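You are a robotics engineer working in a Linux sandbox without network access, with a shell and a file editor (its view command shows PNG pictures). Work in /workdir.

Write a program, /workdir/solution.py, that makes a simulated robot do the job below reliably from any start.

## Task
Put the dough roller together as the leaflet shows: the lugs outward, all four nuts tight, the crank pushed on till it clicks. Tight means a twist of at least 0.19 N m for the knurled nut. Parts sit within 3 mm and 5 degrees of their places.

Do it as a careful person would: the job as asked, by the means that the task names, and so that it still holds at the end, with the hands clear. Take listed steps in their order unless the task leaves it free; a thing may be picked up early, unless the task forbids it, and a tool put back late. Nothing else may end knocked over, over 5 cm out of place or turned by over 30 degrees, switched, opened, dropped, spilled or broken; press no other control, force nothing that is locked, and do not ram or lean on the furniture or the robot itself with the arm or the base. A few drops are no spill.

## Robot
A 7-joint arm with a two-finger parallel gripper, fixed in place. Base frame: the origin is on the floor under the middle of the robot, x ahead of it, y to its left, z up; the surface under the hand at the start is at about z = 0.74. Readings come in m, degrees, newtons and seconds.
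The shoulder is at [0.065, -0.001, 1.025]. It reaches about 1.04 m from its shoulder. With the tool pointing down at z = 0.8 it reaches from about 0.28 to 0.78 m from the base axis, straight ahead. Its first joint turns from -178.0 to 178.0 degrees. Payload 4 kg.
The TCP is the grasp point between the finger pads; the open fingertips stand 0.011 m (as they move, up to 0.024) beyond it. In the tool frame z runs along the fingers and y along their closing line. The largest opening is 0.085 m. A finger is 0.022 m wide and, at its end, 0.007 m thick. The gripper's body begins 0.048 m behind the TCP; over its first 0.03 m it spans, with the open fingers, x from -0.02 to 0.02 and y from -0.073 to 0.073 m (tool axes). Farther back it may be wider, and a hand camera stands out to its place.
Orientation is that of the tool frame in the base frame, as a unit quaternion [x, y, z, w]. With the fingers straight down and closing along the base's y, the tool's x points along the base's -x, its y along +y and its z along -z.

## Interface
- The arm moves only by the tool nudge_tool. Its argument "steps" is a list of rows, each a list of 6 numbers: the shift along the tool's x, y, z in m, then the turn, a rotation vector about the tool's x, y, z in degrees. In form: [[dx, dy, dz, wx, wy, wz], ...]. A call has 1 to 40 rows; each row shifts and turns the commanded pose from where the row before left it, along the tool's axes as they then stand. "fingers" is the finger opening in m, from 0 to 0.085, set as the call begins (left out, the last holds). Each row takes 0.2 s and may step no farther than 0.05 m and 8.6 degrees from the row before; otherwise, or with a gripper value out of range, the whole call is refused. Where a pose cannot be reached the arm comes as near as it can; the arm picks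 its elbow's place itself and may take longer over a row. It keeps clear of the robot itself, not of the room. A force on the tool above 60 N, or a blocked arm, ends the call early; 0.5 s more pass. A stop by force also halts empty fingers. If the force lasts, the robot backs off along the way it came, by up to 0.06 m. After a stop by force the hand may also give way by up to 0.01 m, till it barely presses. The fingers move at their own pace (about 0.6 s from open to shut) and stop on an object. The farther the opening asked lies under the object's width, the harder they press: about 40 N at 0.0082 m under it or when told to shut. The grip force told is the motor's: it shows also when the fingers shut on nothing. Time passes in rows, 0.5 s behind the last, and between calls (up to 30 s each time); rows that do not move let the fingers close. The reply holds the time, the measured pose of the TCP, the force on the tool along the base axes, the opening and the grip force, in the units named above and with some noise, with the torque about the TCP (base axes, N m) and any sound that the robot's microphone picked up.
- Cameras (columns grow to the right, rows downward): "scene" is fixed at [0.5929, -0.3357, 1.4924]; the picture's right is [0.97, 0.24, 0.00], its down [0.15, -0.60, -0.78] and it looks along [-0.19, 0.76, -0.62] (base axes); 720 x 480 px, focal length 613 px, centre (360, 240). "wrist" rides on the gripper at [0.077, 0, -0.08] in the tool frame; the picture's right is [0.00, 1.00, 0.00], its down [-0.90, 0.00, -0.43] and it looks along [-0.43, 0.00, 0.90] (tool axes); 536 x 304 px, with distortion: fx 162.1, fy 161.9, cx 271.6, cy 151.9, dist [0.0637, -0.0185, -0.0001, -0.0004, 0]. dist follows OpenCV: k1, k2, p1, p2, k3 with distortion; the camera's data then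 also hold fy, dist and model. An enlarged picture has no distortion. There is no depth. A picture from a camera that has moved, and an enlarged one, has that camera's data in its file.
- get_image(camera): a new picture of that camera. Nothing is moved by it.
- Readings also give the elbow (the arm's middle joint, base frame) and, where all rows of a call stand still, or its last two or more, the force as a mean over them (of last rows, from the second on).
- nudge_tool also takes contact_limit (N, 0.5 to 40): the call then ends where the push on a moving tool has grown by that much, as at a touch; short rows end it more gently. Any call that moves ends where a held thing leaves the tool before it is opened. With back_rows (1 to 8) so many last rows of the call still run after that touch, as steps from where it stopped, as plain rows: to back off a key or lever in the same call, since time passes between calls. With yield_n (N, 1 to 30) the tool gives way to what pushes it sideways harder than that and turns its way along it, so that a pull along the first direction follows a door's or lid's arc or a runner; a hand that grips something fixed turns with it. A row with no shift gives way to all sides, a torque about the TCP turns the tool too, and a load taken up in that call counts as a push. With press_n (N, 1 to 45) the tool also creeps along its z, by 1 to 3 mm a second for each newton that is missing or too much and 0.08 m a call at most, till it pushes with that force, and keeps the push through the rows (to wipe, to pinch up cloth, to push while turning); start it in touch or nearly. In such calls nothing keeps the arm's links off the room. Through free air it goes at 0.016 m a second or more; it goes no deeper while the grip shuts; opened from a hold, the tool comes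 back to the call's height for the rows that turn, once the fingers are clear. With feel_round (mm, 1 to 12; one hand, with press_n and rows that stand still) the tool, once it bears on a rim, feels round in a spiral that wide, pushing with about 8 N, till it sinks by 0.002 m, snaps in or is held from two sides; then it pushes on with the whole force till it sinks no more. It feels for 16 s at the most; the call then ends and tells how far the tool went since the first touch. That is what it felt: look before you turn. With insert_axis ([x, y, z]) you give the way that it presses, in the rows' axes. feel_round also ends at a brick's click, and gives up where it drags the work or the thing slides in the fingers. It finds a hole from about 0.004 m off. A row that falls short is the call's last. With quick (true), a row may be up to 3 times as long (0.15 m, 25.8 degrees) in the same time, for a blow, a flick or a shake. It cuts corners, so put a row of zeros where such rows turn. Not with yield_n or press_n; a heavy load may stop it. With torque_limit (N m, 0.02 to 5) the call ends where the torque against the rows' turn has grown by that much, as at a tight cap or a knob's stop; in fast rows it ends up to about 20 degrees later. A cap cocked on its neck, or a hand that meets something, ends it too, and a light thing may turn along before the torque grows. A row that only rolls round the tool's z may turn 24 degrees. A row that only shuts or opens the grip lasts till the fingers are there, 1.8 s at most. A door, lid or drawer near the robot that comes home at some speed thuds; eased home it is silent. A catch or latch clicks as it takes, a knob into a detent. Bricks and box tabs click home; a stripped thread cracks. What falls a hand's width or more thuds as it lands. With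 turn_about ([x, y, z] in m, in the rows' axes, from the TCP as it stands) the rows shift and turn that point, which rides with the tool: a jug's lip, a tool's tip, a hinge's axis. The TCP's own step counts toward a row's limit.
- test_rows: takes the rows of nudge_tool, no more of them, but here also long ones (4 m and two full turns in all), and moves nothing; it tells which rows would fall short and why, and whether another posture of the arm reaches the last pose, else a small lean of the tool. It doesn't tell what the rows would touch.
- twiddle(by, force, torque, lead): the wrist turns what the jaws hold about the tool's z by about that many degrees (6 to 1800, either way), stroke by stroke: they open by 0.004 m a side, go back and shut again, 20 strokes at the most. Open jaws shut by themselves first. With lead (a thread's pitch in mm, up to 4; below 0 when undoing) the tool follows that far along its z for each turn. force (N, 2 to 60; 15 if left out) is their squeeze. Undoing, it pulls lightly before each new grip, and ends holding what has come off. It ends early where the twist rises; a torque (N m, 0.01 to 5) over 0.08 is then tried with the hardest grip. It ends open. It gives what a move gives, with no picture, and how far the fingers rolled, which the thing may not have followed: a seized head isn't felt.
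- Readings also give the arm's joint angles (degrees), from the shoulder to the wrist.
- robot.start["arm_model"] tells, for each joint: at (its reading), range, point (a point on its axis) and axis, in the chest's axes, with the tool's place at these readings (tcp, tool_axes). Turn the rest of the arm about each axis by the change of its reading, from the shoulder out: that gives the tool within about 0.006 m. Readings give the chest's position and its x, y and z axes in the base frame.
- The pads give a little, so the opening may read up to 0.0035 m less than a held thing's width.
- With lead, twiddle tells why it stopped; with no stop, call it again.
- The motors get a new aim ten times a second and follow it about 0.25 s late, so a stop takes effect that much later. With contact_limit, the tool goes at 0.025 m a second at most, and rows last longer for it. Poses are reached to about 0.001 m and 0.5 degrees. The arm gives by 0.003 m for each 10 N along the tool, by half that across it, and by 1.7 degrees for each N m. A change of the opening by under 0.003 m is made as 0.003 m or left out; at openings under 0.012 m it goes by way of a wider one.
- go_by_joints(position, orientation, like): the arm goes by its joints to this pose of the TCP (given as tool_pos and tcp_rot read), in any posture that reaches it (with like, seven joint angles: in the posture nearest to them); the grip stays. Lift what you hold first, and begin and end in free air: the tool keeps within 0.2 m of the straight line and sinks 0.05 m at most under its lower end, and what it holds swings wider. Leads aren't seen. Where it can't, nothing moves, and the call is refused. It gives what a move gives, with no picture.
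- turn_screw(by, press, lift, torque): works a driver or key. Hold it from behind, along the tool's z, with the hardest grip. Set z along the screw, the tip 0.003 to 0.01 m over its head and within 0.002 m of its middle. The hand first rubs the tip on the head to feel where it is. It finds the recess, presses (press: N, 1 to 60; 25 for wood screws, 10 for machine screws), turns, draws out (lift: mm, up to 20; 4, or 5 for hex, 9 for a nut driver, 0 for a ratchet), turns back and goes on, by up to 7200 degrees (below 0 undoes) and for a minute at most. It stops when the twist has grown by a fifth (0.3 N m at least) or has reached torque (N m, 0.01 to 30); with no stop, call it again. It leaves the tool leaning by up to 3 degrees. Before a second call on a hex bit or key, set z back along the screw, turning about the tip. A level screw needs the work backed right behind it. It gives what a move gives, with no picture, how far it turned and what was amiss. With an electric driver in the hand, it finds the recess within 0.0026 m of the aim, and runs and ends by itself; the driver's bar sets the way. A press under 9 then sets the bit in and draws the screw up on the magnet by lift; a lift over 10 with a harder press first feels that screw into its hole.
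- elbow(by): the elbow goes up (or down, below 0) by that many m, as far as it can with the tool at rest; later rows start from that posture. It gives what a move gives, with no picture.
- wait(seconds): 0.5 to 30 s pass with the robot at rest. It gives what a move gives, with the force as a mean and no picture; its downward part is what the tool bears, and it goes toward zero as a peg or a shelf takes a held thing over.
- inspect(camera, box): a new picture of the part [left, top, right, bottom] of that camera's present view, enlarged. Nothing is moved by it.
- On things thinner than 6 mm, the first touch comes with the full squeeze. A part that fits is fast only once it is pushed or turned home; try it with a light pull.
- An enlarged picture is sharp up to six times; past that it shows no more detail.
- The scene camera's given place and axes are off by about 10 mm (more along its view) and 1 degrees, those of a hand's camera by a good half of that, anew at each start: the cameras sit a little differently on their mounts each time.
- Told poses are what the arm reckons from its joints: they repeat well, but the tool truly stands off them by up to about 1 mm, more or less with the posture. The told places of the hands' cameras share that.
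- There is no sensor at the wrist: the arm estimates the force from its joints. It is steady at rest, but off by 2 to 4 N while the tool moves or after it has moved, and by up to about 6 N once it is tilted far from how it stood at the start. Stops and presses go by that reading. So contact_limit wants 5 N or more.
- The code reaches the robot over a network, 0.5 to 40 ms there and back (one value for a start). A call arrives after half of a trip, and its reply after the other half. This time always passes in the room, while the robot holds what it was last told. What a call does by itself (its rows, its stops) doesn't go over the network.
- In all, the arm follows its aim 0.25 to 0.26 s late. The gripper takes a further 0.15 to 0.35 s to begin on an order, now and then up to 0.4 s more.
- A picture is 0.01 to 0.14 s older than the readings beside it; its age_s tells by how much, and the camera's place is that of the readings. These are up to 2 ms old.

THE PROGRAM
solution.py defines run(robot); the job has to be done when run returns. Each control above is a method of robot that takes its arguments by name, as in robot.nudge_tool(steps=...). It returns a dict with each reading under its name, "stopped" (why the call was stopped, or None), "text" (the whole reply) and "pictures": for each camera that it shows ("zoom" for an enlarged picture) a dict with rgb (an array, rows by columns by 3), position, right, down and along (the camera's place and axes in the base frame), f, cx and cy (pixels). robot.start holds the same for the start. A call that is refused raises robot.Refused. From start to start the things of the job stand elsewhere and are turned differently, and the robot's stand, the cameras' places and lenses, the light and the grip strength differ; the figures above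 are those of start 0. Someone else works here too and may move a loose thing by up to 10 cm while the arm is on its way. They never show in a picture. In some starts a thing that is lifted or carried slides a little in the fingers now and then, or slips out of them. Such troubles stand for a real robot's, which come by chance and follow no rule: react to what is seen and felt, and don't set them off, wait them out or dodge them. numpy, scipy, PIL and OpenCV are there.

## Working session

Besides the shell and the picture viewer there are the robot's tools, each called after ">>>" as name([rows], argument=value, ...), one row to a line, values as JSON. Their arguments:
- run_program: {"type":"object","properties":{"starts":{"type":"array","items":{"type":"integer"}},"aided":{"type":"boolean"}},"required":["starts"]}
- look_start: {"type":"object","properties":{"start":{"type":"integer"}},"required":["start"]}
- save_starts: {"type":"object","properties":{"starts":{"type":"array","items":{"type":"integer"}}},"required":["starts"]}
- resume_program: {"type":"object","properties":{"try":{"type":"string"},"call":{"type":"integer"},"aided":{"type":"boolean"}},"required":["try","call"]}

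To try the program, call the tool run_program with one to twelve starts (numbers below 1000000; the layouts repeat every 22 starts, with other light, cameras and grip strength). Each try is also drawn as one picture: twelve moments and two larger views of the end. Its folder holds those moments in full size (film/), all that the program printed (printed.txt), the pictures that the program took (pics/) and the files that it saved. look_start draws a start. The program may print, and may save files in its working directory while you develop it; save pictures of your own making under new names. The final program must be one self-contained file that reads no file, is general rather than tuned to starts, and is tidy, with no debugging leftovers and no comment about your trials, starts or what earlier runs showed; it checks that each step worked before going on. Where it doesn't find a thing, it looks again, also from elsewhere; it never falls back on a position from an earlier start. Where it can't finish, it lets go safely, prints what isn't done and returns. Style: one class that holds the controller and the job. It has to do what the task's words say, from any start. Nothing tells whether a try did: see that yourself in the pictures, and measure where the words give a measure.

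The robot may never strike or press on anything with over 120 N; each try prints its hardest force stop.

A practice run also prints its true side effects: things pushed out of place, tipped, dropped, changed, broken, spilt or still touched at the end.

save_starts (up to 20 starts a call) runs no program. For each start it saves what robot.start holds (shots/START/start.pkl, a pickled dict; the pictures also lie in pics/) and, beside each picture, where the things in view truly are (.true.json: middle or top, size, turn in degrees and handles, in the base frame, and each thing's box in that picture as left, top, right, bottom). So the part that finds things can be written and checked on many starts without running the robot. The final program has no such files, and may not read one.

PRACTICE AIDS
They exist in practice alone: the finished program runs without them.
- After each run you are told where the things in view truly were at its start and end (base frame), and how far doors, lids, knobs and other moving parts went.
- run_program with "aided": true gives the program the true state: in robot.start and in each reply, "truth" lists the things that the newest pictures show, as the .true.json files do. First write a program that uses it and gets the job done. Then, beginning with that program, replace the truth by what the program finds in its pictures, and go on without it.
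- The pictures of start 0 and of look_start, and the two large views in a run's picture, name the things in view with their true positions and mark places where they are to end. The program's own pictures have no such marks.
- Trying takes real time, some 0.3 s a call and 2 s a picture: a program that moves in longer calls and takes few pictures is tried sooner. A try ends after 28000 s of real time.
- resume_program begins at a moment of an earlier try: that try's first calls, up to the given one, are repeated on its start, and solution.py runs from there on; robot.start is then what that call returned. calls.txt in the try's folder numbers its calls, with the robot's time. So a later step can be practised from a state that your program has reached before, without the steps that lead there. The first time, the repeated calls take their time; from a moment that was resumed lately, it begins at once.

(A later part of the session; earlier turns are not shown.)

```bash
cd /workdir && cat src/a_head.py src/b_geom.py src/c_models.py
```

```text
"""Puts the dough roller together as its leaflet shows.

Every thing is modelled as a few convex solids. The models serve three ends: their edges are fitted
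to the pictures of the hand camera, they hide one another in those pictures, and they keep the hand
clear of the room. Lengths are in metres unless marked mm; poses are 4 x 4 matrices.
"""
from functools import lru_cache
from itertools import product
from types import SimpleNamespace as Record

import cv2
import numpy as np
from scipy.spatial import ConvexHull
from scipy.spatial.transform import Rotation

MM = 0.001
UP = np.array([0.0, 0.0, 1.0])
COLOURS = ("green", "red", "brass", "pale", "black", "wood")


# ---------------------------------------------------------------- poses

def shift(x=0.0, y=0.0, z=0.0):
    pose = np.eye(4)
    pose[:3, 3] = x, y, z
    return pose


def turn(axis, degrees):
    i, j = {"x": (1, 2), "y": (2, 0), "z": (0, 1)}[axis]
    c, s = np.cos(np.radians(degrees)), np.sin(np.radians(degrees))
    pose = np.eye(4)
    pose[i, i], pose[i, j], pose[j, i], pose[j, j] = c, -s, s, c
    return pose


def twist(vector):
    """The pose of a shift and a rotation vector (radians)."""
    pose = shift(*vector[:3])
    pose[:3, :3] = cv2.Rodrigues(np.array(vector[3:], float))[0]
    return pose


def inverse(pose):
    back = np.eye(4)
    back[:3, :3] = pose[:3, :3].T
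    back[:3, 3] = -pose[:3, :3].T @ pose[:3, 3]
    return back


def carry(pose, points):
    return np.asarray(points, float) @ pose[:3, :3].T + pose[:3, 3]


def rotation_vector(matrix):
    return Rotation.from_matrix(matrix[:3, :3]).as_rotvec()


def gap(a, b):
    """How far two poses lie apart: (metres, degrees)."""
    return (np.linalg.norm(a[:3, 3] - b[:3, 3]),
            np.degrees(np.linalg.norm(rotation_vector(a[:3, :3].T @ b[:3, :3]))))


def wrap(degrees):
    return (degrees + 180.0) % 360.0 - 180.0


def heading(vector):
    return np.degrees(np.arctan2(vector[1], vector[0]))


def angle_between(a, b):
    return np.degrees(np.arccos(np.clip(np.dot(a, b), -1, 1)))


def unit(vector):
    return np.asarray(vector, float) / np.linalg.norm(vector)


def blend(a, b, share):
    """The pose that lies this share of the way from a to b."""
    pose = twist(np.r_[0, 0, 0, rotation_vector(b[:3, :3] @ a[:3, :3].T) * share]) @ a
    pose[:3, 3] = a[:3, 3] + (b[:3, 3] - a[:3, 3]) * share
    return pose


def between(a, b, step, degrees=6.0):
    """Poses in even steps from a (left out) to b."""
    distance, angle = gap(a, b)
    count = int(max(1, np.ceil(distance / step), np.ceil(angle / degrees)))
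    return [blend(a, b, k / count) for k in range(1, count + 1)]


# ---------------------------------------------------------------- solids (given in mm)

def box(xs, ys, zs, bevel=0.0):
    corners = np.array(list(product(sorted(xs), sorted(ys), sorted(zs))), float)
    if not bevel:
        return corners
    inward = np.sign(corners.mean(0) - corners) * bevel
    return np.vstack([corners + inward * (1 - np.eye(3)[axis]) for axis in range(3)])


def lathe(profile, axis, at=(0.0, 0.0), sides=32):
    """A turned solid; profile holds (place along the axis, radius)."""
    angle = (np.arange(sides) + 0.5) * 2 * np.pi / sides
    grow = 3 / (2 + np.cos(np.pi / sides))
    points = np.vstack([np.c_[np.full(sides, float(along)), at[0] + grow * radius * np.cos(angle),
                              at[1] + grow * radius * np.sin(angle)] for along, radius in profile])
    return points if axis == "x" else points[:, [1, 2, 0]]


def slab(outline, xs):
    """An outline in y and z, drawn out along x."""
    return np.array([(x, y, z) for x in xs for y, z in outline], float)


def rim(x, y, z, radius, up):
    """The edge of a round hole in a level face."""
    angle = np.linspace(0, 2 * np.pi, 17)
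    points = np.c_[x + radius * np.cos(angle), y + radius * np.sin(angle), np.full(17, z)]
    points[:, :2] += (points[:, :2] - (x, y)) * 0.02
    return [(a, b, (0, 0, up)) for a, b in zip(points, points[1:])]


def facets(points):
    """The planes of a convex solid, and its edges with the normals of their two faces."""
    hull = ConvexHull(points)
    planes = hull.equations
    edges = []
    for i, (corners, others) in enumerate(zip(hull.simplices, hull.neighbors)):
        for k, j in enumerate(others):
            if i < j and planes[i, :3] @ planes[j, :3] < 0.99999:
                a, b = points[np.delete(corners, k)]
                edges.append((a, b, planes[i, :3], planes[j, :3]))
    return planes[np.unique(planes.round(6), axis=0, return_index=True)[1]], edges


def make_shape(solids, colours=("black",), lines=(), hollow=None, spacing=1.5, inset=1.2):
    """A shape from convex solids; the last colour named goes for the remaining ones.

    lines are further edges on its faces; hollow tells which points are cut away; inset is how far
    inside its outline it shows its own colour.
    """
    planes, rows = [], []
    found = [facets(np.asarray(points, float) * MM) for points in solids]
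    drawn = [(np.array(a) * MM, np.array(b) * MM, np.array(n, float), np.array(n, float))
             for a, b, n in lines]
    for owner, (faces, edges) in enumerate(found + [(None, drawn)]):
        if faces is not None:
            planes.append(faces)
        for a, b, first, second in edges:
            length = np.linalg.norm(b - a)
            count = max(1, round(length / (spacing * MM)))
            kind = 2 if faces is None else int(first @ second < 0.68)
            rest = np.r_[(b - a) / length, first, second, kind, owner, length / count]
            rows += [np.r_[a + (b - a) * (k + 0.5) / count, rest] for k in range(count)]
    rows = np.array(rows)
    shape = Record(planes=np.vstack(planes), corners=[np.asarray(p, float) * MM for p in solids],
                   first=np.cumsum([0] + [len(p) for p in planes[:-1]]), inset=inset * MM)
    buried = distances(shape, rows[:, :3]) < 0.02 * MM
    buried &= rows[:, 13:14] != np.arange(len(solids))
    keep = ~buried.any(1)
    if hollow:
        keep &= ~hollow(rows[:, :3] / MM)
    rows = rows[keep | (rows[:, 12] == 2)]
    shape.points, shape.tangents = rows[:, :3], rows[:, 3:6]
    shape.left, shape.right = rows[:, 6:9], rows[:, 9:12]
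    shape.sharp, shape.lengths = rows[:, 12] > 0, rows[:, 14]
    shape.tints = [colours[min(k, len(colours) - 1)] for k in range(len(solids) + 1)]
    shape.colours = np.array([COLOURS.index(name) for name in shape.tints])[rows[:, 13].astype(int)]
    shape.vertices = corners = np.vstack(shape.corners)
    shape.low, shape.high = corners.min(0), corners.max(0)
    shape.middle = (shape.low + shape.high) / 2
    shape.radius = np.linalg.norm(corners - shape.middle, axis=1).max()
    probes = np.vstack([corners, shape.points])
    shape.probes = probes[np.unique((probes / (3 * MM)).round(), axis=0, return_index=True)[1]]
    return shape


def distances(shape, points):
    """For each point and solid, how far the point lies outside of the solid's planes."""
    return np.maximum.reduceat(points @ shape.planes[:, :3].T + shape.planes[:, 3], shape.first, 1)


def hidden(shape, points, eye):
    """Which points the shape hides from the eye (all in the shape's frame)."""
    start = points @ shape.planes[:, :3].T + shape.planes[:, 3] + 0.05 * MM
    slope = shape.planes[:, :3] @ eye + shape.planes[:, 3] + 0.05 * MM - start
    slope[slope == 0] = 1e-12
    cross = -start / slope
    enter = np.maximum.reduceat(np.where(slope < 0, cross, 0.0), shape.first, 1)
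    leave = np.minimum.reduceat(np.where(slope > 0, cross, 1.0), shape.first, 1)
    return (np.maximum(enter, 0) < np.minimum(leave, 1)).any(1)


def lowest(shape, pose):
    return (shape.vertices @ pose[2, :3]).min() + pose[2, 3]


def clearance(shape, pose, others, enough=0.02):
    """The least distance between a shape and other (shape, pose) pairs, up to enough."""
    least = enough
    for other, place in others:
        relative = inverse(place) @ pose
        if np.linalg.norm(carry(relative, shape.middle) - other.middle) > shape.radius + other.radius + least:
            continue
        for points, solid in ((carry(relative, shape.probes), other),
                              (carry(inverse(relative), other.probes), shape)):
            points = points[((points > solid.low - least) & (points < solid.high + least)).all(1)]
            if len(points):
                least = min(least, distances(solid, points).min())
        if least <= 0:
            break
    return least


# ---------------------------------------------------------------- the things (mm)
# The frame's x runs along the rollers toward the crank, its y from the low board to the high one.
# A block's x points to its lug. Rollers and the crank have their origin on the shaft's axis.

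CHEEK, STUD, POST_TOP, STUD_TOP = 97.0, 29.0, 156.0, 182.0
SHAFT_END, BORE = 148.0, 16.0
BLOCKS = {"bush": (20.0, 0.6, 12.8), "spacer": (46.0, 17.0, 29.0), "pressure block": (20.0, 7.0, 19.4)}
ROLLERS = {"driving roller": SHAFT_END, "idle roller": 110.0}
COLOUR_OF = {"bush": "brass", "spacer": "pale", "pressure block": "red", "bridge": "green", "nut": "black",
             "crank": "green", "driving roller": "pale", "idle roller": "pale"}
CRADLE_AXIS, CRADLE_LANE = 34.0, 45.0


def frame_shape():
    solids = [slab([(31.3, 105.2), (113.6, 125.7), (115.0, 119.9), (32.7, 99.4)], (-88.8, 88.8)),
              slab([(-68.0, 36.7), (-27.4, 65.2), (-24.0, 60.3), (-64.6, 31.8)], (-88.8, 88.8))]
    solids += [lathe([(POST_TOP - 0.1, 3), (STUD_TOP - 1.6, 3), (STUD_TOP - 0.1, 1.9)], "z", at, 12)
               for at in product((-CHEEK, CHEEK), (-STUD, STUD))]
    solids.append(box((-111.8, 111.8), (-59.8, 59.8), (0, 9.8), 1.0))
    for side in (-1, 1):
        xs = side * CHEEK + np.array([-7.95, 7.95])
        solids.append(box(xs, (-39.9, 39.9), (9.8, 70.1), 0.6))
        solids += [box(xs, (end * 12.45, end * 39.9), (70.1, POST_TOP - 0.1), 0.6) for end in (-1, 1)]
    return make_shape(solids, ["wood"] * 2 + ["pale"] * 4 + ["green"], spacing=2.5)


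def block_shape(kind):
    height, lug_low, lug_high = BLOCKS[kind]
    solids = [box((8.5, 13.25), (-18, 18), (0, height)), box((-13.25, -8.5), (-18, 18), (0, height)),
              box((-8.5, 8.5), (-12, 12), (0, height)),
              box((13.25, 31), (-7.45, 7.45), (lug_low, lug_high), 0.8)]
    grooves = {"bush": [(height, 1)], "spacer": [(height, 1), (0, -1)], "pressure block": [(0, -1)]}[kind]
    lines = [((-13.25, y, z), (13.25, y, z), (0, 0, up)) for z, up in grooves for y in (-6.33, 6.33)]
    for (z, up), x in product(grooves, (-13.25, 13.25)):
        arc = [(x, 6.33 * np.cos(a), z - up * 6.33 * np.sin(a)) for a in np.linspace(0, np.pi, 9)]
        lines += [(a, b, (np.sign(x), 0, 0)) for a, b in zip(arc, arc[1:])]

    def hollow(points):
        return np.any([np.hypot(points[:, 1], points[:, 2] - z) < 6.4 for z, _ in grooves], axis=0)

    return make_shape(solids, [COLOUR_OF[kind]], lines, hollow, 1.0)


def roller_solids(end, phase):
    tooth = slab([(-3.0, 20), (3.0, 20), (1.3, 25.3), (-1.3, 25.3)], (-82.5, -70.8))
    return [lathe([(-69.2, 22), (69.2, 22)], "x", sides=40), lathe([(69.2, 11), (82, 11)], "x", sides=24),
            lathe([(82, 6), (end - 1.5, 6), (end - 0.2, 4.8)], "x", sides=16),
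            lathe([(-110, 4.8), (-108.7, 6), (-82.5, 6)], "x", sides=16),
            lathe([(-82.5, 20.6), (-70.8, 20.6)], "x", sides=16)
            ] + [carry(turn("x", 22.5 * k + phase), tooth) for k in range(16)]


def cradle_shape():
    solids = [box((-104, 104), (-72, 72), (0, 6))]
    for side in (-1, 1):
        xs = side * 90, side * 104
        solids.append(box(xs, (-75, 75), (6, 28), 0.7))
        solids += [box(xs, (y + way * 7, y + way * 15), (28, 37), 0.7) for y in (-45, 45) for way in (-1, 1)]
    return make_shape(solids, ["wood"], spacing=2.5)


def bridge_shape():
    bends = np.radians(np.arange(0, 91, 22.5))
    outline = [(sx * (5.9 + 5.1 * np.cos(a)), sy * (36.9 + 5.1 * np.sin(a)))
               for sx in (-1, 1) for sy in (-1, 1) for a in bends]
    holes = [line for y in (-STUD, STUD) for z, up in ((0, -1), (12, 1)) for line in rim(0, y, z, 3.4, up)]
    return make_shape([[(x, y, z) for x, y in outline for z in (0, 12)]], ["green"], holes, spacing=1.0)


def nut_shape():
    return make_shape([lathe([(4.8, 13.1), (16, 13.1)], "z"), lathe([(0, 7), (4.8, 7)], "z", sides=24)],
                      ["black"], rim(0, 0, 16, 3.3, 1) + rim(0, 0, 0, 3.3, -1), spacing=1.0)


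def crank_shape():
    return make_shape([lathe([(0, 12.05), (25.8, 12.05)], "x"), box((17.6, 25.7), (0, 71.8), (-6.2, 6.2), 1.0),
                       lathe([(25.7, 7.9), (31.5, 12.05), (81, 12.05), (86.8, 7.9)], "x", (65.8, 0))],
                      ["green", "green", "wood"], spacing=1.2)


def leaflet_shape():
    sheet = carry(turn("x", 60), box((-210, 210), (0, 297), (0, 3)))
    return make_shape([sheet], ["pale"], spacing=5.0)


@lru_cache(None)
def shape_of(kind):
    if kind in BLOCKS:
        return block_shape(kind)
    if kind in ROLLERS:
        return make_shape(roller_solids(ROLLERS[kind], 11.25 * (kind == "idle roller")),
                          ["pale"] * 4 + ["black"], spacing=2.0, inset=6.0)
    return {"frame": frame_shape, "cradle": cradle_shape, "bridge": bridge_shape, "nut": nut_shape,
            "crank": crank_shape, "leaflet": leaflet_shape}[kind]()


def finger_rise(opening):
    """How far the fingers move forward as they close to this opening (mm)."""
    return np.sqrt(57.5 ** 2 - (37 - (85 - opening) / 2) ** 2) - 44.0


@lru_cache(None)
def hand_shape(opening, whole=True):
    """The fingers at this opening (mm) in the tool's frame; whole adds body, cameras and wrist."""
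    half, rise = opening / 2, finger_rise(opening)
    swing = np.radians(40.1) - np.arcsin((half - 5.5) / 57.5)
    knee = np.array([30.6, -83.5]) + 31.8 * np.array([np.cos(swing - 0.13), np.sin(swing - 0.13)])
    heel, joint = np.array([half + 25.7, rise - 40]), np.array([half + 7.7, rise - 33.5])

    def link(a, b, radius, width):
        ring = radius * np.array([(np.cos(t), np.sin(t)) for t in np.arange(8) * np.pi / 4])
        return slab(np.vstack([a + ring, b + ring]), (-width, width))

    finger = [box((-11, 11), (half, half + 7.5), (rise - 26.5, rise + 11)),
              slab([(half + 7.5, rise), (half + 12.5, rise - 3), (half + 2, rise - 27), (half + 4, rise - 39),
                    heel + (-2, -6), heel + (6, -1), heel + (4, 5)], (-8, 8)),
              link(joint, np.array([13.2, -77.5]), 6, 19.5), link(heel, knee, 6.5, 13.5),
              link(knee, np.array([30.6, -83.5]), 6.5, 8)]
    solids = finger + [points * (1, -1, 1) for points in finger]
    solids.append(np.vstack([box((-18, 18), (-19, 19), (-63, -64)), lathe([(-85, 37.5), (-105, 38)], "z", sides=12)]))
    if whole:
        solids += [lathe([(-105, 38), (-150, 39)], "z", sides=12), lathe([(-150, 42), (-260, 46)], "z", sides=12),
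                   box((-58, -36), (-20, 20), (-133, -88)), box((36, 74), (-47, 47), (-166, -132)),
                   box((36, 70), (-8, 8), (-115, -95)),
                   carry(shift(77, 0, -80) @ turn("y", -25.4), box((-16, 16), (-16, 16), (-28, 2)))]
    return make_shape(solids, spacing=3.0)
```

```bash
cd /workdir && cat src/d_vision.py
```

```text
# ---------------------------------------------------------------- pictures

def make_view(picture):
    """A picture without distortion, with its camera's told pose."""
    rgb = np.asarray(picture["rgb"], np.uint8)
    f, cx, cy = picture["f"], picture["cx"] - 0.5, picture["cy"] - 0.5
    if picture.get("dist") is not None:
        lens = np.array([[f, 0, cx], [0, picture.get("fy", f), cy], [0, 0, 1]])
        ideal = np.array([[f, 0, cx], [0, f, cy], [0, 0, 1]])
        rgb = cv2.undistort(rgb, lens, np.array(picture["dist"], float), None, ideal)
    told = shift(*picture["position"])
    u, _, v = np.linalg.svd(np.column_stack([picture["right"], picture["down"], picture["along"]]))
    told[:3, :3] = u @ v
    lab = cv2.cvtColor(rgb.astype(np.float32) / 255, cv2.COLOR_RGB2Lab)
    return Record(rgb=rgb, lab=cv2.GaussianBlur(lab, (0, 0), 0.7) * np.float32([1, 1.5, 1.5]), f=f,
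                  centre=np.array([cx, cy]), size=np.array(rgb.shape[1::-1]), told=told, pose=told,
                  blockers=[], hand=None, table=None, colours=None)


def ramp(values, low, high):
    return np.clip((values - low) / (high - low), 0, 1)


def paint(view, table=None):
    """Gives each pixel its share of each of COLOURS, judged against the table's colour."""
    logs = np.log(cv2.GaussianBlur(view.rgb.astype(np.float32), (0, 0), 0.8) + 8)
    tone = np.dstack([logs[..., 0] - logs[..., 1], logs[..., 2] - logs[..., 1], logs[..., 1]])
    expected, slack = ((0.09, -0.23), 0.13) if table is None else (table[:2], 0.05)
    tan = (np.abs(tone[..., :2] - expected) < slack).all(2)
    if tan.mean() > 0.08:
        table = np.median(tone[tan], axis=0)
    view.table = np.array([0.09, -0.23, 4.9]) if table is None else table
    warm, blue, light = np.moveaxis(tone - view.table.astype(np.float32), 2, 0)
    green = ramp(-warm, 0.17, 0.35)
    red = ramp(warm, 0.35, 0.6) * ramp(blue, -0.3, -0.1)
    plain = (1 - green) * (1 - red)
    brass = ramp(-blue - 0.8 * warm, 0.15, 0.35) * plain
    grey = ramp(blue, 0.05, 0.12) * plain
    wood = ramp(warm, 0.06, 0.13) * ramp(-blue, 0.03, 0.12) * plain * (1 - brass)
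    view.colours = np.dstack([green, red, brass, grey * ramp(light, -0.8, -0.5),
                              grey * ramp(-light, 0.3, 0.55), wood])
    view.bare = (np.abs(warm) < 0.07) & (np.abs(blue) < 0.08)
    return view


def project(view, points):
    """Pixels of points given in the camera's frame."""
    return view.centre + view.f * points[..., :2] / np.maximum(points[..., 2:], 0.005)


def cast(view, pixels, height):
    """Where the rays through these pixels meet the level plane at that height."""
    pixels = np.asarray(pixels, float)
    rays = np.concatenate([(pixels - view.centre) / view.f, np.ones(pixels.shape[:-1] + (1,))], -1)
    rays = rays @ view.pose[:3, :3].T
    return view.pose[:3, 3] + rays * (height - view.pose[2, 3]) / np.minimum(rays[..., 2:], -1e-3)


def visible_edges(shape, pose, view, most=400, border=3, blocked=True):
    """The shape's edge points that show in the view, with their pixels and edge normals."""
    relative = inverse(view.pose) @ pose
    eye = inverse(relative)[:3, 3]
    sight = eye - shape.points
    sight /= np.linalg.norm(sight, axis=1, keepdims=True)
    left, right = (shape.left * sight).sum(1), (shape.right * sight).sum(1)
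    outline = (left > 0) != (right > 0)
    seen = carry(relative, shape.points)
    pixels = project(view, seen)
    along = project(view, seen + shape.tangents @ relative[:3, :3].T * 1e-4) - pixels
    length = np.linalg.norm(along, axis=1) * 1e4
    keep = outline | (shape.sharp & (np.minimum(left, right) > 0.12))
    keep &= (seen[:, 2] > 0.02) & (pixels > border).all(1) & (pixels < view.size - 1 - border).all(1)
    keep &= length * seen[:, 2] > 0.25 * view.f
    index = np.flatnonzero(keep)
    if len(index):
        run = np.cumsum(length[index] * shape.lengths[index])
        index = index[np.unique((run / max(2.0, run[-1] / (1.5 * most))).astype(int), return_index=True)[1]]
        index = index[~hidden(shape, shape.points[index], eye)]
    camera = view.pose[:3, 3]
    ray = carry(pose, shape.middle) - camera
    for other, place in view.blockers if blocked else ():
        aside = carry(place, other.middle) - camera
        aside -= ray * np.clip(aside @ ray / (ray @ ray), 0, 1)
        if len(index) and np.linalg.norm(aside) < shape.radius + other.radius:
            back = inverse(place)
            index = index[~hidden(other, carry(back @ pose, shape.points[index]), carry(back, camera))]
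    normals = along[index, ::-1] * (1, -1) * 1e4 / length[index, None]
    outward = (shape.left[index] + shape.right[index]) @ relative[:3, :3].T
    normals[((project(view, seen[index] + outward * 1e-4) - pixels[index]) * normals).sum(1) < 0] *= -1
    return Record(points=shape.points[index], pixels=pixels[index], normals=normals,
                  outline=outline[index], scale=view.f / seen[index, 2], index=index)


def sample(image, pixels):
    return cv2.remap(image, pixels.astype(np.float32), None, cv2.INTER_LINEAR, borderMode=cv2.BORDER_REPLICATE)


def edge_peaks(view, edges, reach, count=3):
    """The strongest colour steps along each edge normal: offsets in pixels, and strengths."""
    steps = np.arange(-reach - 2, reach + 3)
    line = edges.pixels[:, None] + steps[None, :, None] * edges.normals[:, None]
    side = (edges.normals[:, ::-1] * (1.2, -1.2))[:, None]
    colours = sum(sample(view.lab, line + k * side) for k in (-1, 0, 1)) / 3
    slope = np.linalg.norm(colours[:, 2:] - colours[:, :-2], axis=2)
    before, at, after = slope[:, :-2], slope[:, 1:-1], slope[:, 2:]
    peaks = np.where((at >= before) & (at > after), at, 0.0)
    offsets = steps[2:-2] + 0.5 * (before - after) / np.minimum(before - 2 * at + after, -1e-6)
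    best = np.argsort(-peaks, axis=1)[:, :count]
    return np.take_along_axis(offsets, best, 1), np.take_along_axis(peaks, best, 1)


def fit_edges(shape, views, place, spread, reaches, start=None, most=400):
    """Finds the numbers x for which the shape's edges meet those of the pictures.

    place(x, view) gives the poses of the shape and of the camera; spread is how far each number is
    expected to lie from zero; reaches are the search widths of the rounds. Also gives the share of
    the edge points that found an edge, and the count of edge points.
    """
    spread = np.asarray(spread, float)
    x = np.zeros(len(spread)) if start is None else np.array(start, float)

    def across(numbers, view, edges):
        pose, camera = place(numbers, view)
        pixels = project(view, carry(inverse(camera) @ pose, edges.points))
        return ((pixels - edges.pixels) * edges.normals).sum(1)

    share, total = 0.0, 0
    for reach in reaches:
        matches = []
        for view in views:
            pose, view.pose = place(x, view)
            edges = visible_edges(shape, pose, view, most)
            if len(edges.points) >= 6:
                pixels = int(np.clip(np.ceil(reach * np.median(edges.scale)), 2, 45))
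                matches.append((view, edges, pixels, *edge_peaks(view, edges, pixels)))
        if not matches:
            return x, 0.0, 0
        slopes = [np.column_stack([across(x + step, view, edges) for step in np.diag(spread * 1e-3)]) * 1e3
                  for view, edges, *_ in matches]
        move = np.zeros(len(x))
        for narrowing in (0.7, 0.5, 0.35, 0.25):
            normal, pull, met = np.eye(len(x)), -(x / spread + move), []
            for (view, edges, pixels, offsets, strengths), slope in zip(matches, slopes):
                misses = offsets - (slope @ move)[:, None]
                trust = strengths ** 2 / (strengths ** 2 + 36)
                weights = trust / (1 + (misses / max(0.7, pixels * narrowing)) ** 2) ** 2
                pick = np.arange(len(misses)), (weights * np.sqrt(strengths)).argmax(1)
                weight = weights[pick] * np.where(edges.outline, 1.0, 0.5)
                normal += slope.T @ (slope * weight[:, None])
                pull += slope.T @ (weight * misses[pick])
                near = np.abs(misses) < np.maximum(1.2, 0.35 * MM * edges.scale)[:, None]
                met.append((trust * near).max(1))
            move += np.linalg.solve(normal, pull)
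        x = x + move * spread
        met = np.concatenate(met)
        share, total = met.mean(), len(met)
    for view in views:
        view.pose = place(x, view)[1]
    return x, share, total


def colour_match(shape, pose, view):
    """How well the shape's outline has its own colour inside and another outside (0 to 1)."""
    edges = visible_edges(shape, pose, view, 200)
    if edges.outline.sum() < 6:
        return 0.0
    step = (np.maximum(1.5, shape.inset * edges.scale)[:, None] * edges.normals)[edges.outline]
    own = shape.colours[edges.index][edges.outline]
    inside, outside = (view.colours[(*np.clip(edges.pixels[edges.outline] + way * step, 0, view.size - 1)
                                     .round().astype(int).T[::-1], own)] for way in (-1, 1))
    return float(np.mean(inside * (1 - 0.7 * outside)))


def slide_templates(shape, view, poses, radius, grain):
    """Slides the shape, in each of these poses, over the picture; gives (score, pose) best first."""
    depth = carry(inverse(view.pose) @ poses[0], shape.middle)[2]
    if depth < 0.03:
        return []
    zoom = min(1.0, depth / view.f / grain)
    lab = cv2.resize(view.lab, None, fx=zoom, fy=zoom, interpolation=cv2.INTER_AREA)
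    colours = [cv2.resize(layer, lab.shape[1::-1], interpolation=cv2.INTER_AREA) for layer in cv2.split(view.colours)]
    dx, dy = (cv2.Sobel(lab, cv2.CV_32F, *order, scale=0.25) for order in ((1, 0), (0, 1)))
    maps = []
    for angle in np.arange(8) * np.pi / 8:
        along = np.linalg.norm(dx * np.cos(angle) + dy * np.sin(angle), axis=2)
        beside = np.linalg.norm(dy * np.cos(angle) - dx * np.sin(angle), axis=2)
        step = np.maximum(along - beside, 0)
        maps.append(cv2.GaussianBlur(step / (step + 8), (0, 0), 0.8))
    reach = int(np.ceil(radius * view.f * zoom / depth))
    maps = np.pad(np.array(maps + colours).astype(np.float32),
                  ((0, 0), (reach + 4,) * 2, (reach + 4,) * 2))
    windows = np.lib.stride_tricks.sliding_window_view(maps, (2 * reach + 1,) * 2, axis=(1, 2))

    def total(layers, pixels):
        columns, rows = (pixels + 4).round().astype(int).T
        return windows[layers, rows, columns].sum(0)

    found = []
    for pose in poses:
        edges = visible_edges(shape, pose, view, 90)
        rim_points = edges.outline
        if rim_points.sum() < 10:
            continue
        pixels = (edges.pixels + 0.5) * zoom - 0.5
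        ways = np.round(np.arctan2(edges.normals[:, 1], edges.normals[:, 0]) * 8 / np.pi).astype(int) % 8
        own, step = 8 + shape.colours[edges.index][rim_points], 1.5 * edges.normals[rim_points]
        score = total(ways, pixels) / (len(ways) + 10) + 0.6 * (
            total(own, pixels[rim_points] - step) - 0.7 * total(own, pixels[rim_points] + step)) / (len(own) + 10)
        row, column = np.unravel_index(score.argmax(), score.shape)
        middle = carry(pose, shape.middle)
        pixel = project(view, carry(inverse(view.pose), middle)) + (np.array([column, row]) - reach) / zoom
        found.append((score.max(), shift(*cast(view, pixel, middle[2]) - middle) @ pose))
    return sorted(found, key=lambda entry: -entry[0])


def fit_lying(shape, pose, views, reaches, askew=False):
    """Fits a shape that lies level, or else askew; gives its pose and a mark from 0 to 1."""
    middle = shift(*carry(pose, shape.middle))
    lift, tip = (0.004, 0.08) if askew else (0.0005, 1e-5)

    def place(x, view):
        return middle @ twist(x) @ inverse(middle) @ pose, view.pose

    x, share, count = fit_edges(shape, views, place, [0.005, 0.005, lift, tip, tip, 0.1], reaches)
    pose = place(x, views[0])[0]
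    colour = np.mean([colour_match(shape, pose, view) for view in views])
    return pose, float(np.sqrt(share * colour) * count / (count + 10))


def best_depth(shape, pose, views):
    """Moves a pose along the first picture's line of sight till the shape has its colours in the others."""
    ray = unit(carry(pose, shape.middle) - views[0].pose[:3, 3])
    steps = np.arange(-0.04, 0.041, 0.002)
    points = carry(pose, shape.points) + steps[:, None, None] * ray
    scores = -abs(steps)
    for view in views[1:]:
        columns, rows = np.clip(project(view, carry(inverse(view.pose), points)), 0, view.size - 1).round().astype(int).T
        scores += view.colours[rows, columns, shape.colours[:, None]].mean(0)
    return shift(*ray * steps[np.convolve(scores, np.ones(3), "same").argmax()]) @ pose


def locate(shape, views, poses, radius, grain=0.001, tries=3, askew=False):
    """Fits of a lying shape within radius of these poses, as (pose, mark), the best first."""
    fits, tried = [(poses[0], 0.0)], []
    reaches = np.array([4, 3, 2, 1.5, 1, 0.7] if askew else [3, 2, 1, 0.7]) * grain
    for _, pose in slide_templates(shape, views[0], poses, radius, grain):
        if all(gap(pose, other)[1] > 20 or gap(pose, other)[0] > 8 * grain + 0.4 * askew * shape.radius for other in tried):
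            tried.append(pose)
            fits.append(fit_lying(shape, best_depth(shape, pose, views) if askew and views[1:] else pose, views, reaches, askew))
            if len(tried) == tries:
                break
    return sorted(fits, key=lambda fit: -fit[1])


def in_sight(shape, pose, view):
    """The share of a shape's edges that is neither hidden nor out of the picture."""
    return len(visible_edges(shape, pose, view, 10000).index) / max(
        1, len(visible_edges(shape, pose, view, 10000, -10000, blocked=False).index))


def evidence(shape, pose, view, mark):
    """Weighs a fit's mark by the length of the edges that show, so that shapes can be compared."""
    edges = visible_edges(shape, pose, view, 10000)
    return (mark - 0.3) * np.maximum(shape.lengths[edges.index], 2 / edges.scale).sum()


def colour_at(view, points, colours, but=None):
    """The share of these colours at these points; None if the picture has no clear sight of them all."""
    seen = carry(inverse(view.pose), points)
    pixels = project(view, seen)
    if seen[:, 2].min() < 0.05 or (np.abs(pixels / view.size - 0.5) > 0.48).any():
        return None
    for other, place in view.blockers:
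        back = inverse(place)
        if place is not but and hidden(other, carry(back, points), carry(back, view.pose[:3, 3])).any():
            return None
    columns, rows = pixels.round().astype(int).T
    return sum(view.colours[rows, columns, COLOURS.index(colour)].mean() for colour in colours)


def is_missing(shape, pose, view):
    """Whether the picture has a clear sight of a part's place, and lacks the part's colour there."""
    corners = carry(pose, shape.corners[0])
    middle = corners.mean(0)
    share = colour_at(view, middle + (corners - middle) * 0.5, shape.tints[:1], pose)
    return share is not None and share < 0.12 and np.linalg.norm(middle - view.pose[:3, 3]) < 0.6


def roller_kind(pose, view):
    """Tells the rollers apart by the long shaft end; None if its place is out of sight."""
    points = np.array([(x, y, 0) for x in range(116, 146, 3) for y in (-2, 0, 2)]) * MM
    share = colour_at(view, carry(pose, points), ("pale", "black"))
    return None if share is None else "driving roller" if share > 0.4 else "idle roller"


def cover(view, shape, pose, tints=COLOURS):
    """The pixels that a shape's solids of these colours cover, and a rim round them."""
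    mask = np.zeros(view.size[::-1], np.uint8)
    for corners, tint in zip(shape.corners, shape.tints):
        seen = carry(inverse(view.pose) @ pose, corners)
        if tint in tints and (seen[:, 2] > 0.005).any():
            cv2.fillConvexPoly(mask, cv2.convexHull(np.clip(project(view, seen), -1e4, 1e4).round().astype(np.int32)), 1)
    return cv2.dilate(mask, np.ones((5, 5), np.uint8)) > 0


def blobs(view, colour, height, whole=True, bare=0.1):
    """Unexplained patches of a colour, as (middle at that height, area), the largest first.

    whole leaves out those that run into the hand or out of the picture; bare is the least share of
    the table's colour round a patch.
    """
    mask = view.colours[..., COLOURS.index(colour)] > 0.5
    for shape, pose in view.blockers:
        mask &= ~cover(view, shape, pose, set(COLOURS) - {"green", "wood"} | {colour})
    mask = cv2.morphologyEx(mask.astype(np.uint8), cv2.MORPH_CLOSE, np.ones((3, 3), np.uint8))
    _, labels, stats, centres = cv2.connectedComponentsWithStats(mask)
    edge = np.pad(np.zeros(view.size[::-1] - 4, bool), 2, constant_values=True)
    if view.hand:
        edge |= cv2.dilate(cover(view, *view.hand).astype(np.uint8), np.ones((5, 5), np.uint8)) > 0
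    cut = set(labels[edge]) if whole else ()
    found = []
    for label, ((left, top, wide, high, area), centre) in enumerate(zip(stats, centres)):
        if label and label not in cut and area >= 8:
            middle = cast(view, centre, height)
            ray = np.linalg.norm(middle - view.pose[:3, 3])
            if ray < 2.5 and view.bare[max(0, top - 20):top + high + 20, max(0, left - 20):left + wide + 20].mean() >= bare:
                found.append((middle, area * carry(inverse(view.pose), middle)[2] ** 3 / ray / view.f ** 2))
    return sorted(found, key=lambda entry: -entry[1])


def first_hit(eye, point, obstacles):
    """The place, on the way from the eye to a point, of a thing seen there: just before what that way meets."""
    ray = np.linspace(eye, point, 200)
    inside = np.any([distances(shape, carry(inverse(pose), ray)).min(1) < 0 for shape, pose in obstacles], axis=0)
    return ray[inside.argmax()] + 0.015 * unit(eye - point) if inside.any() else point
```

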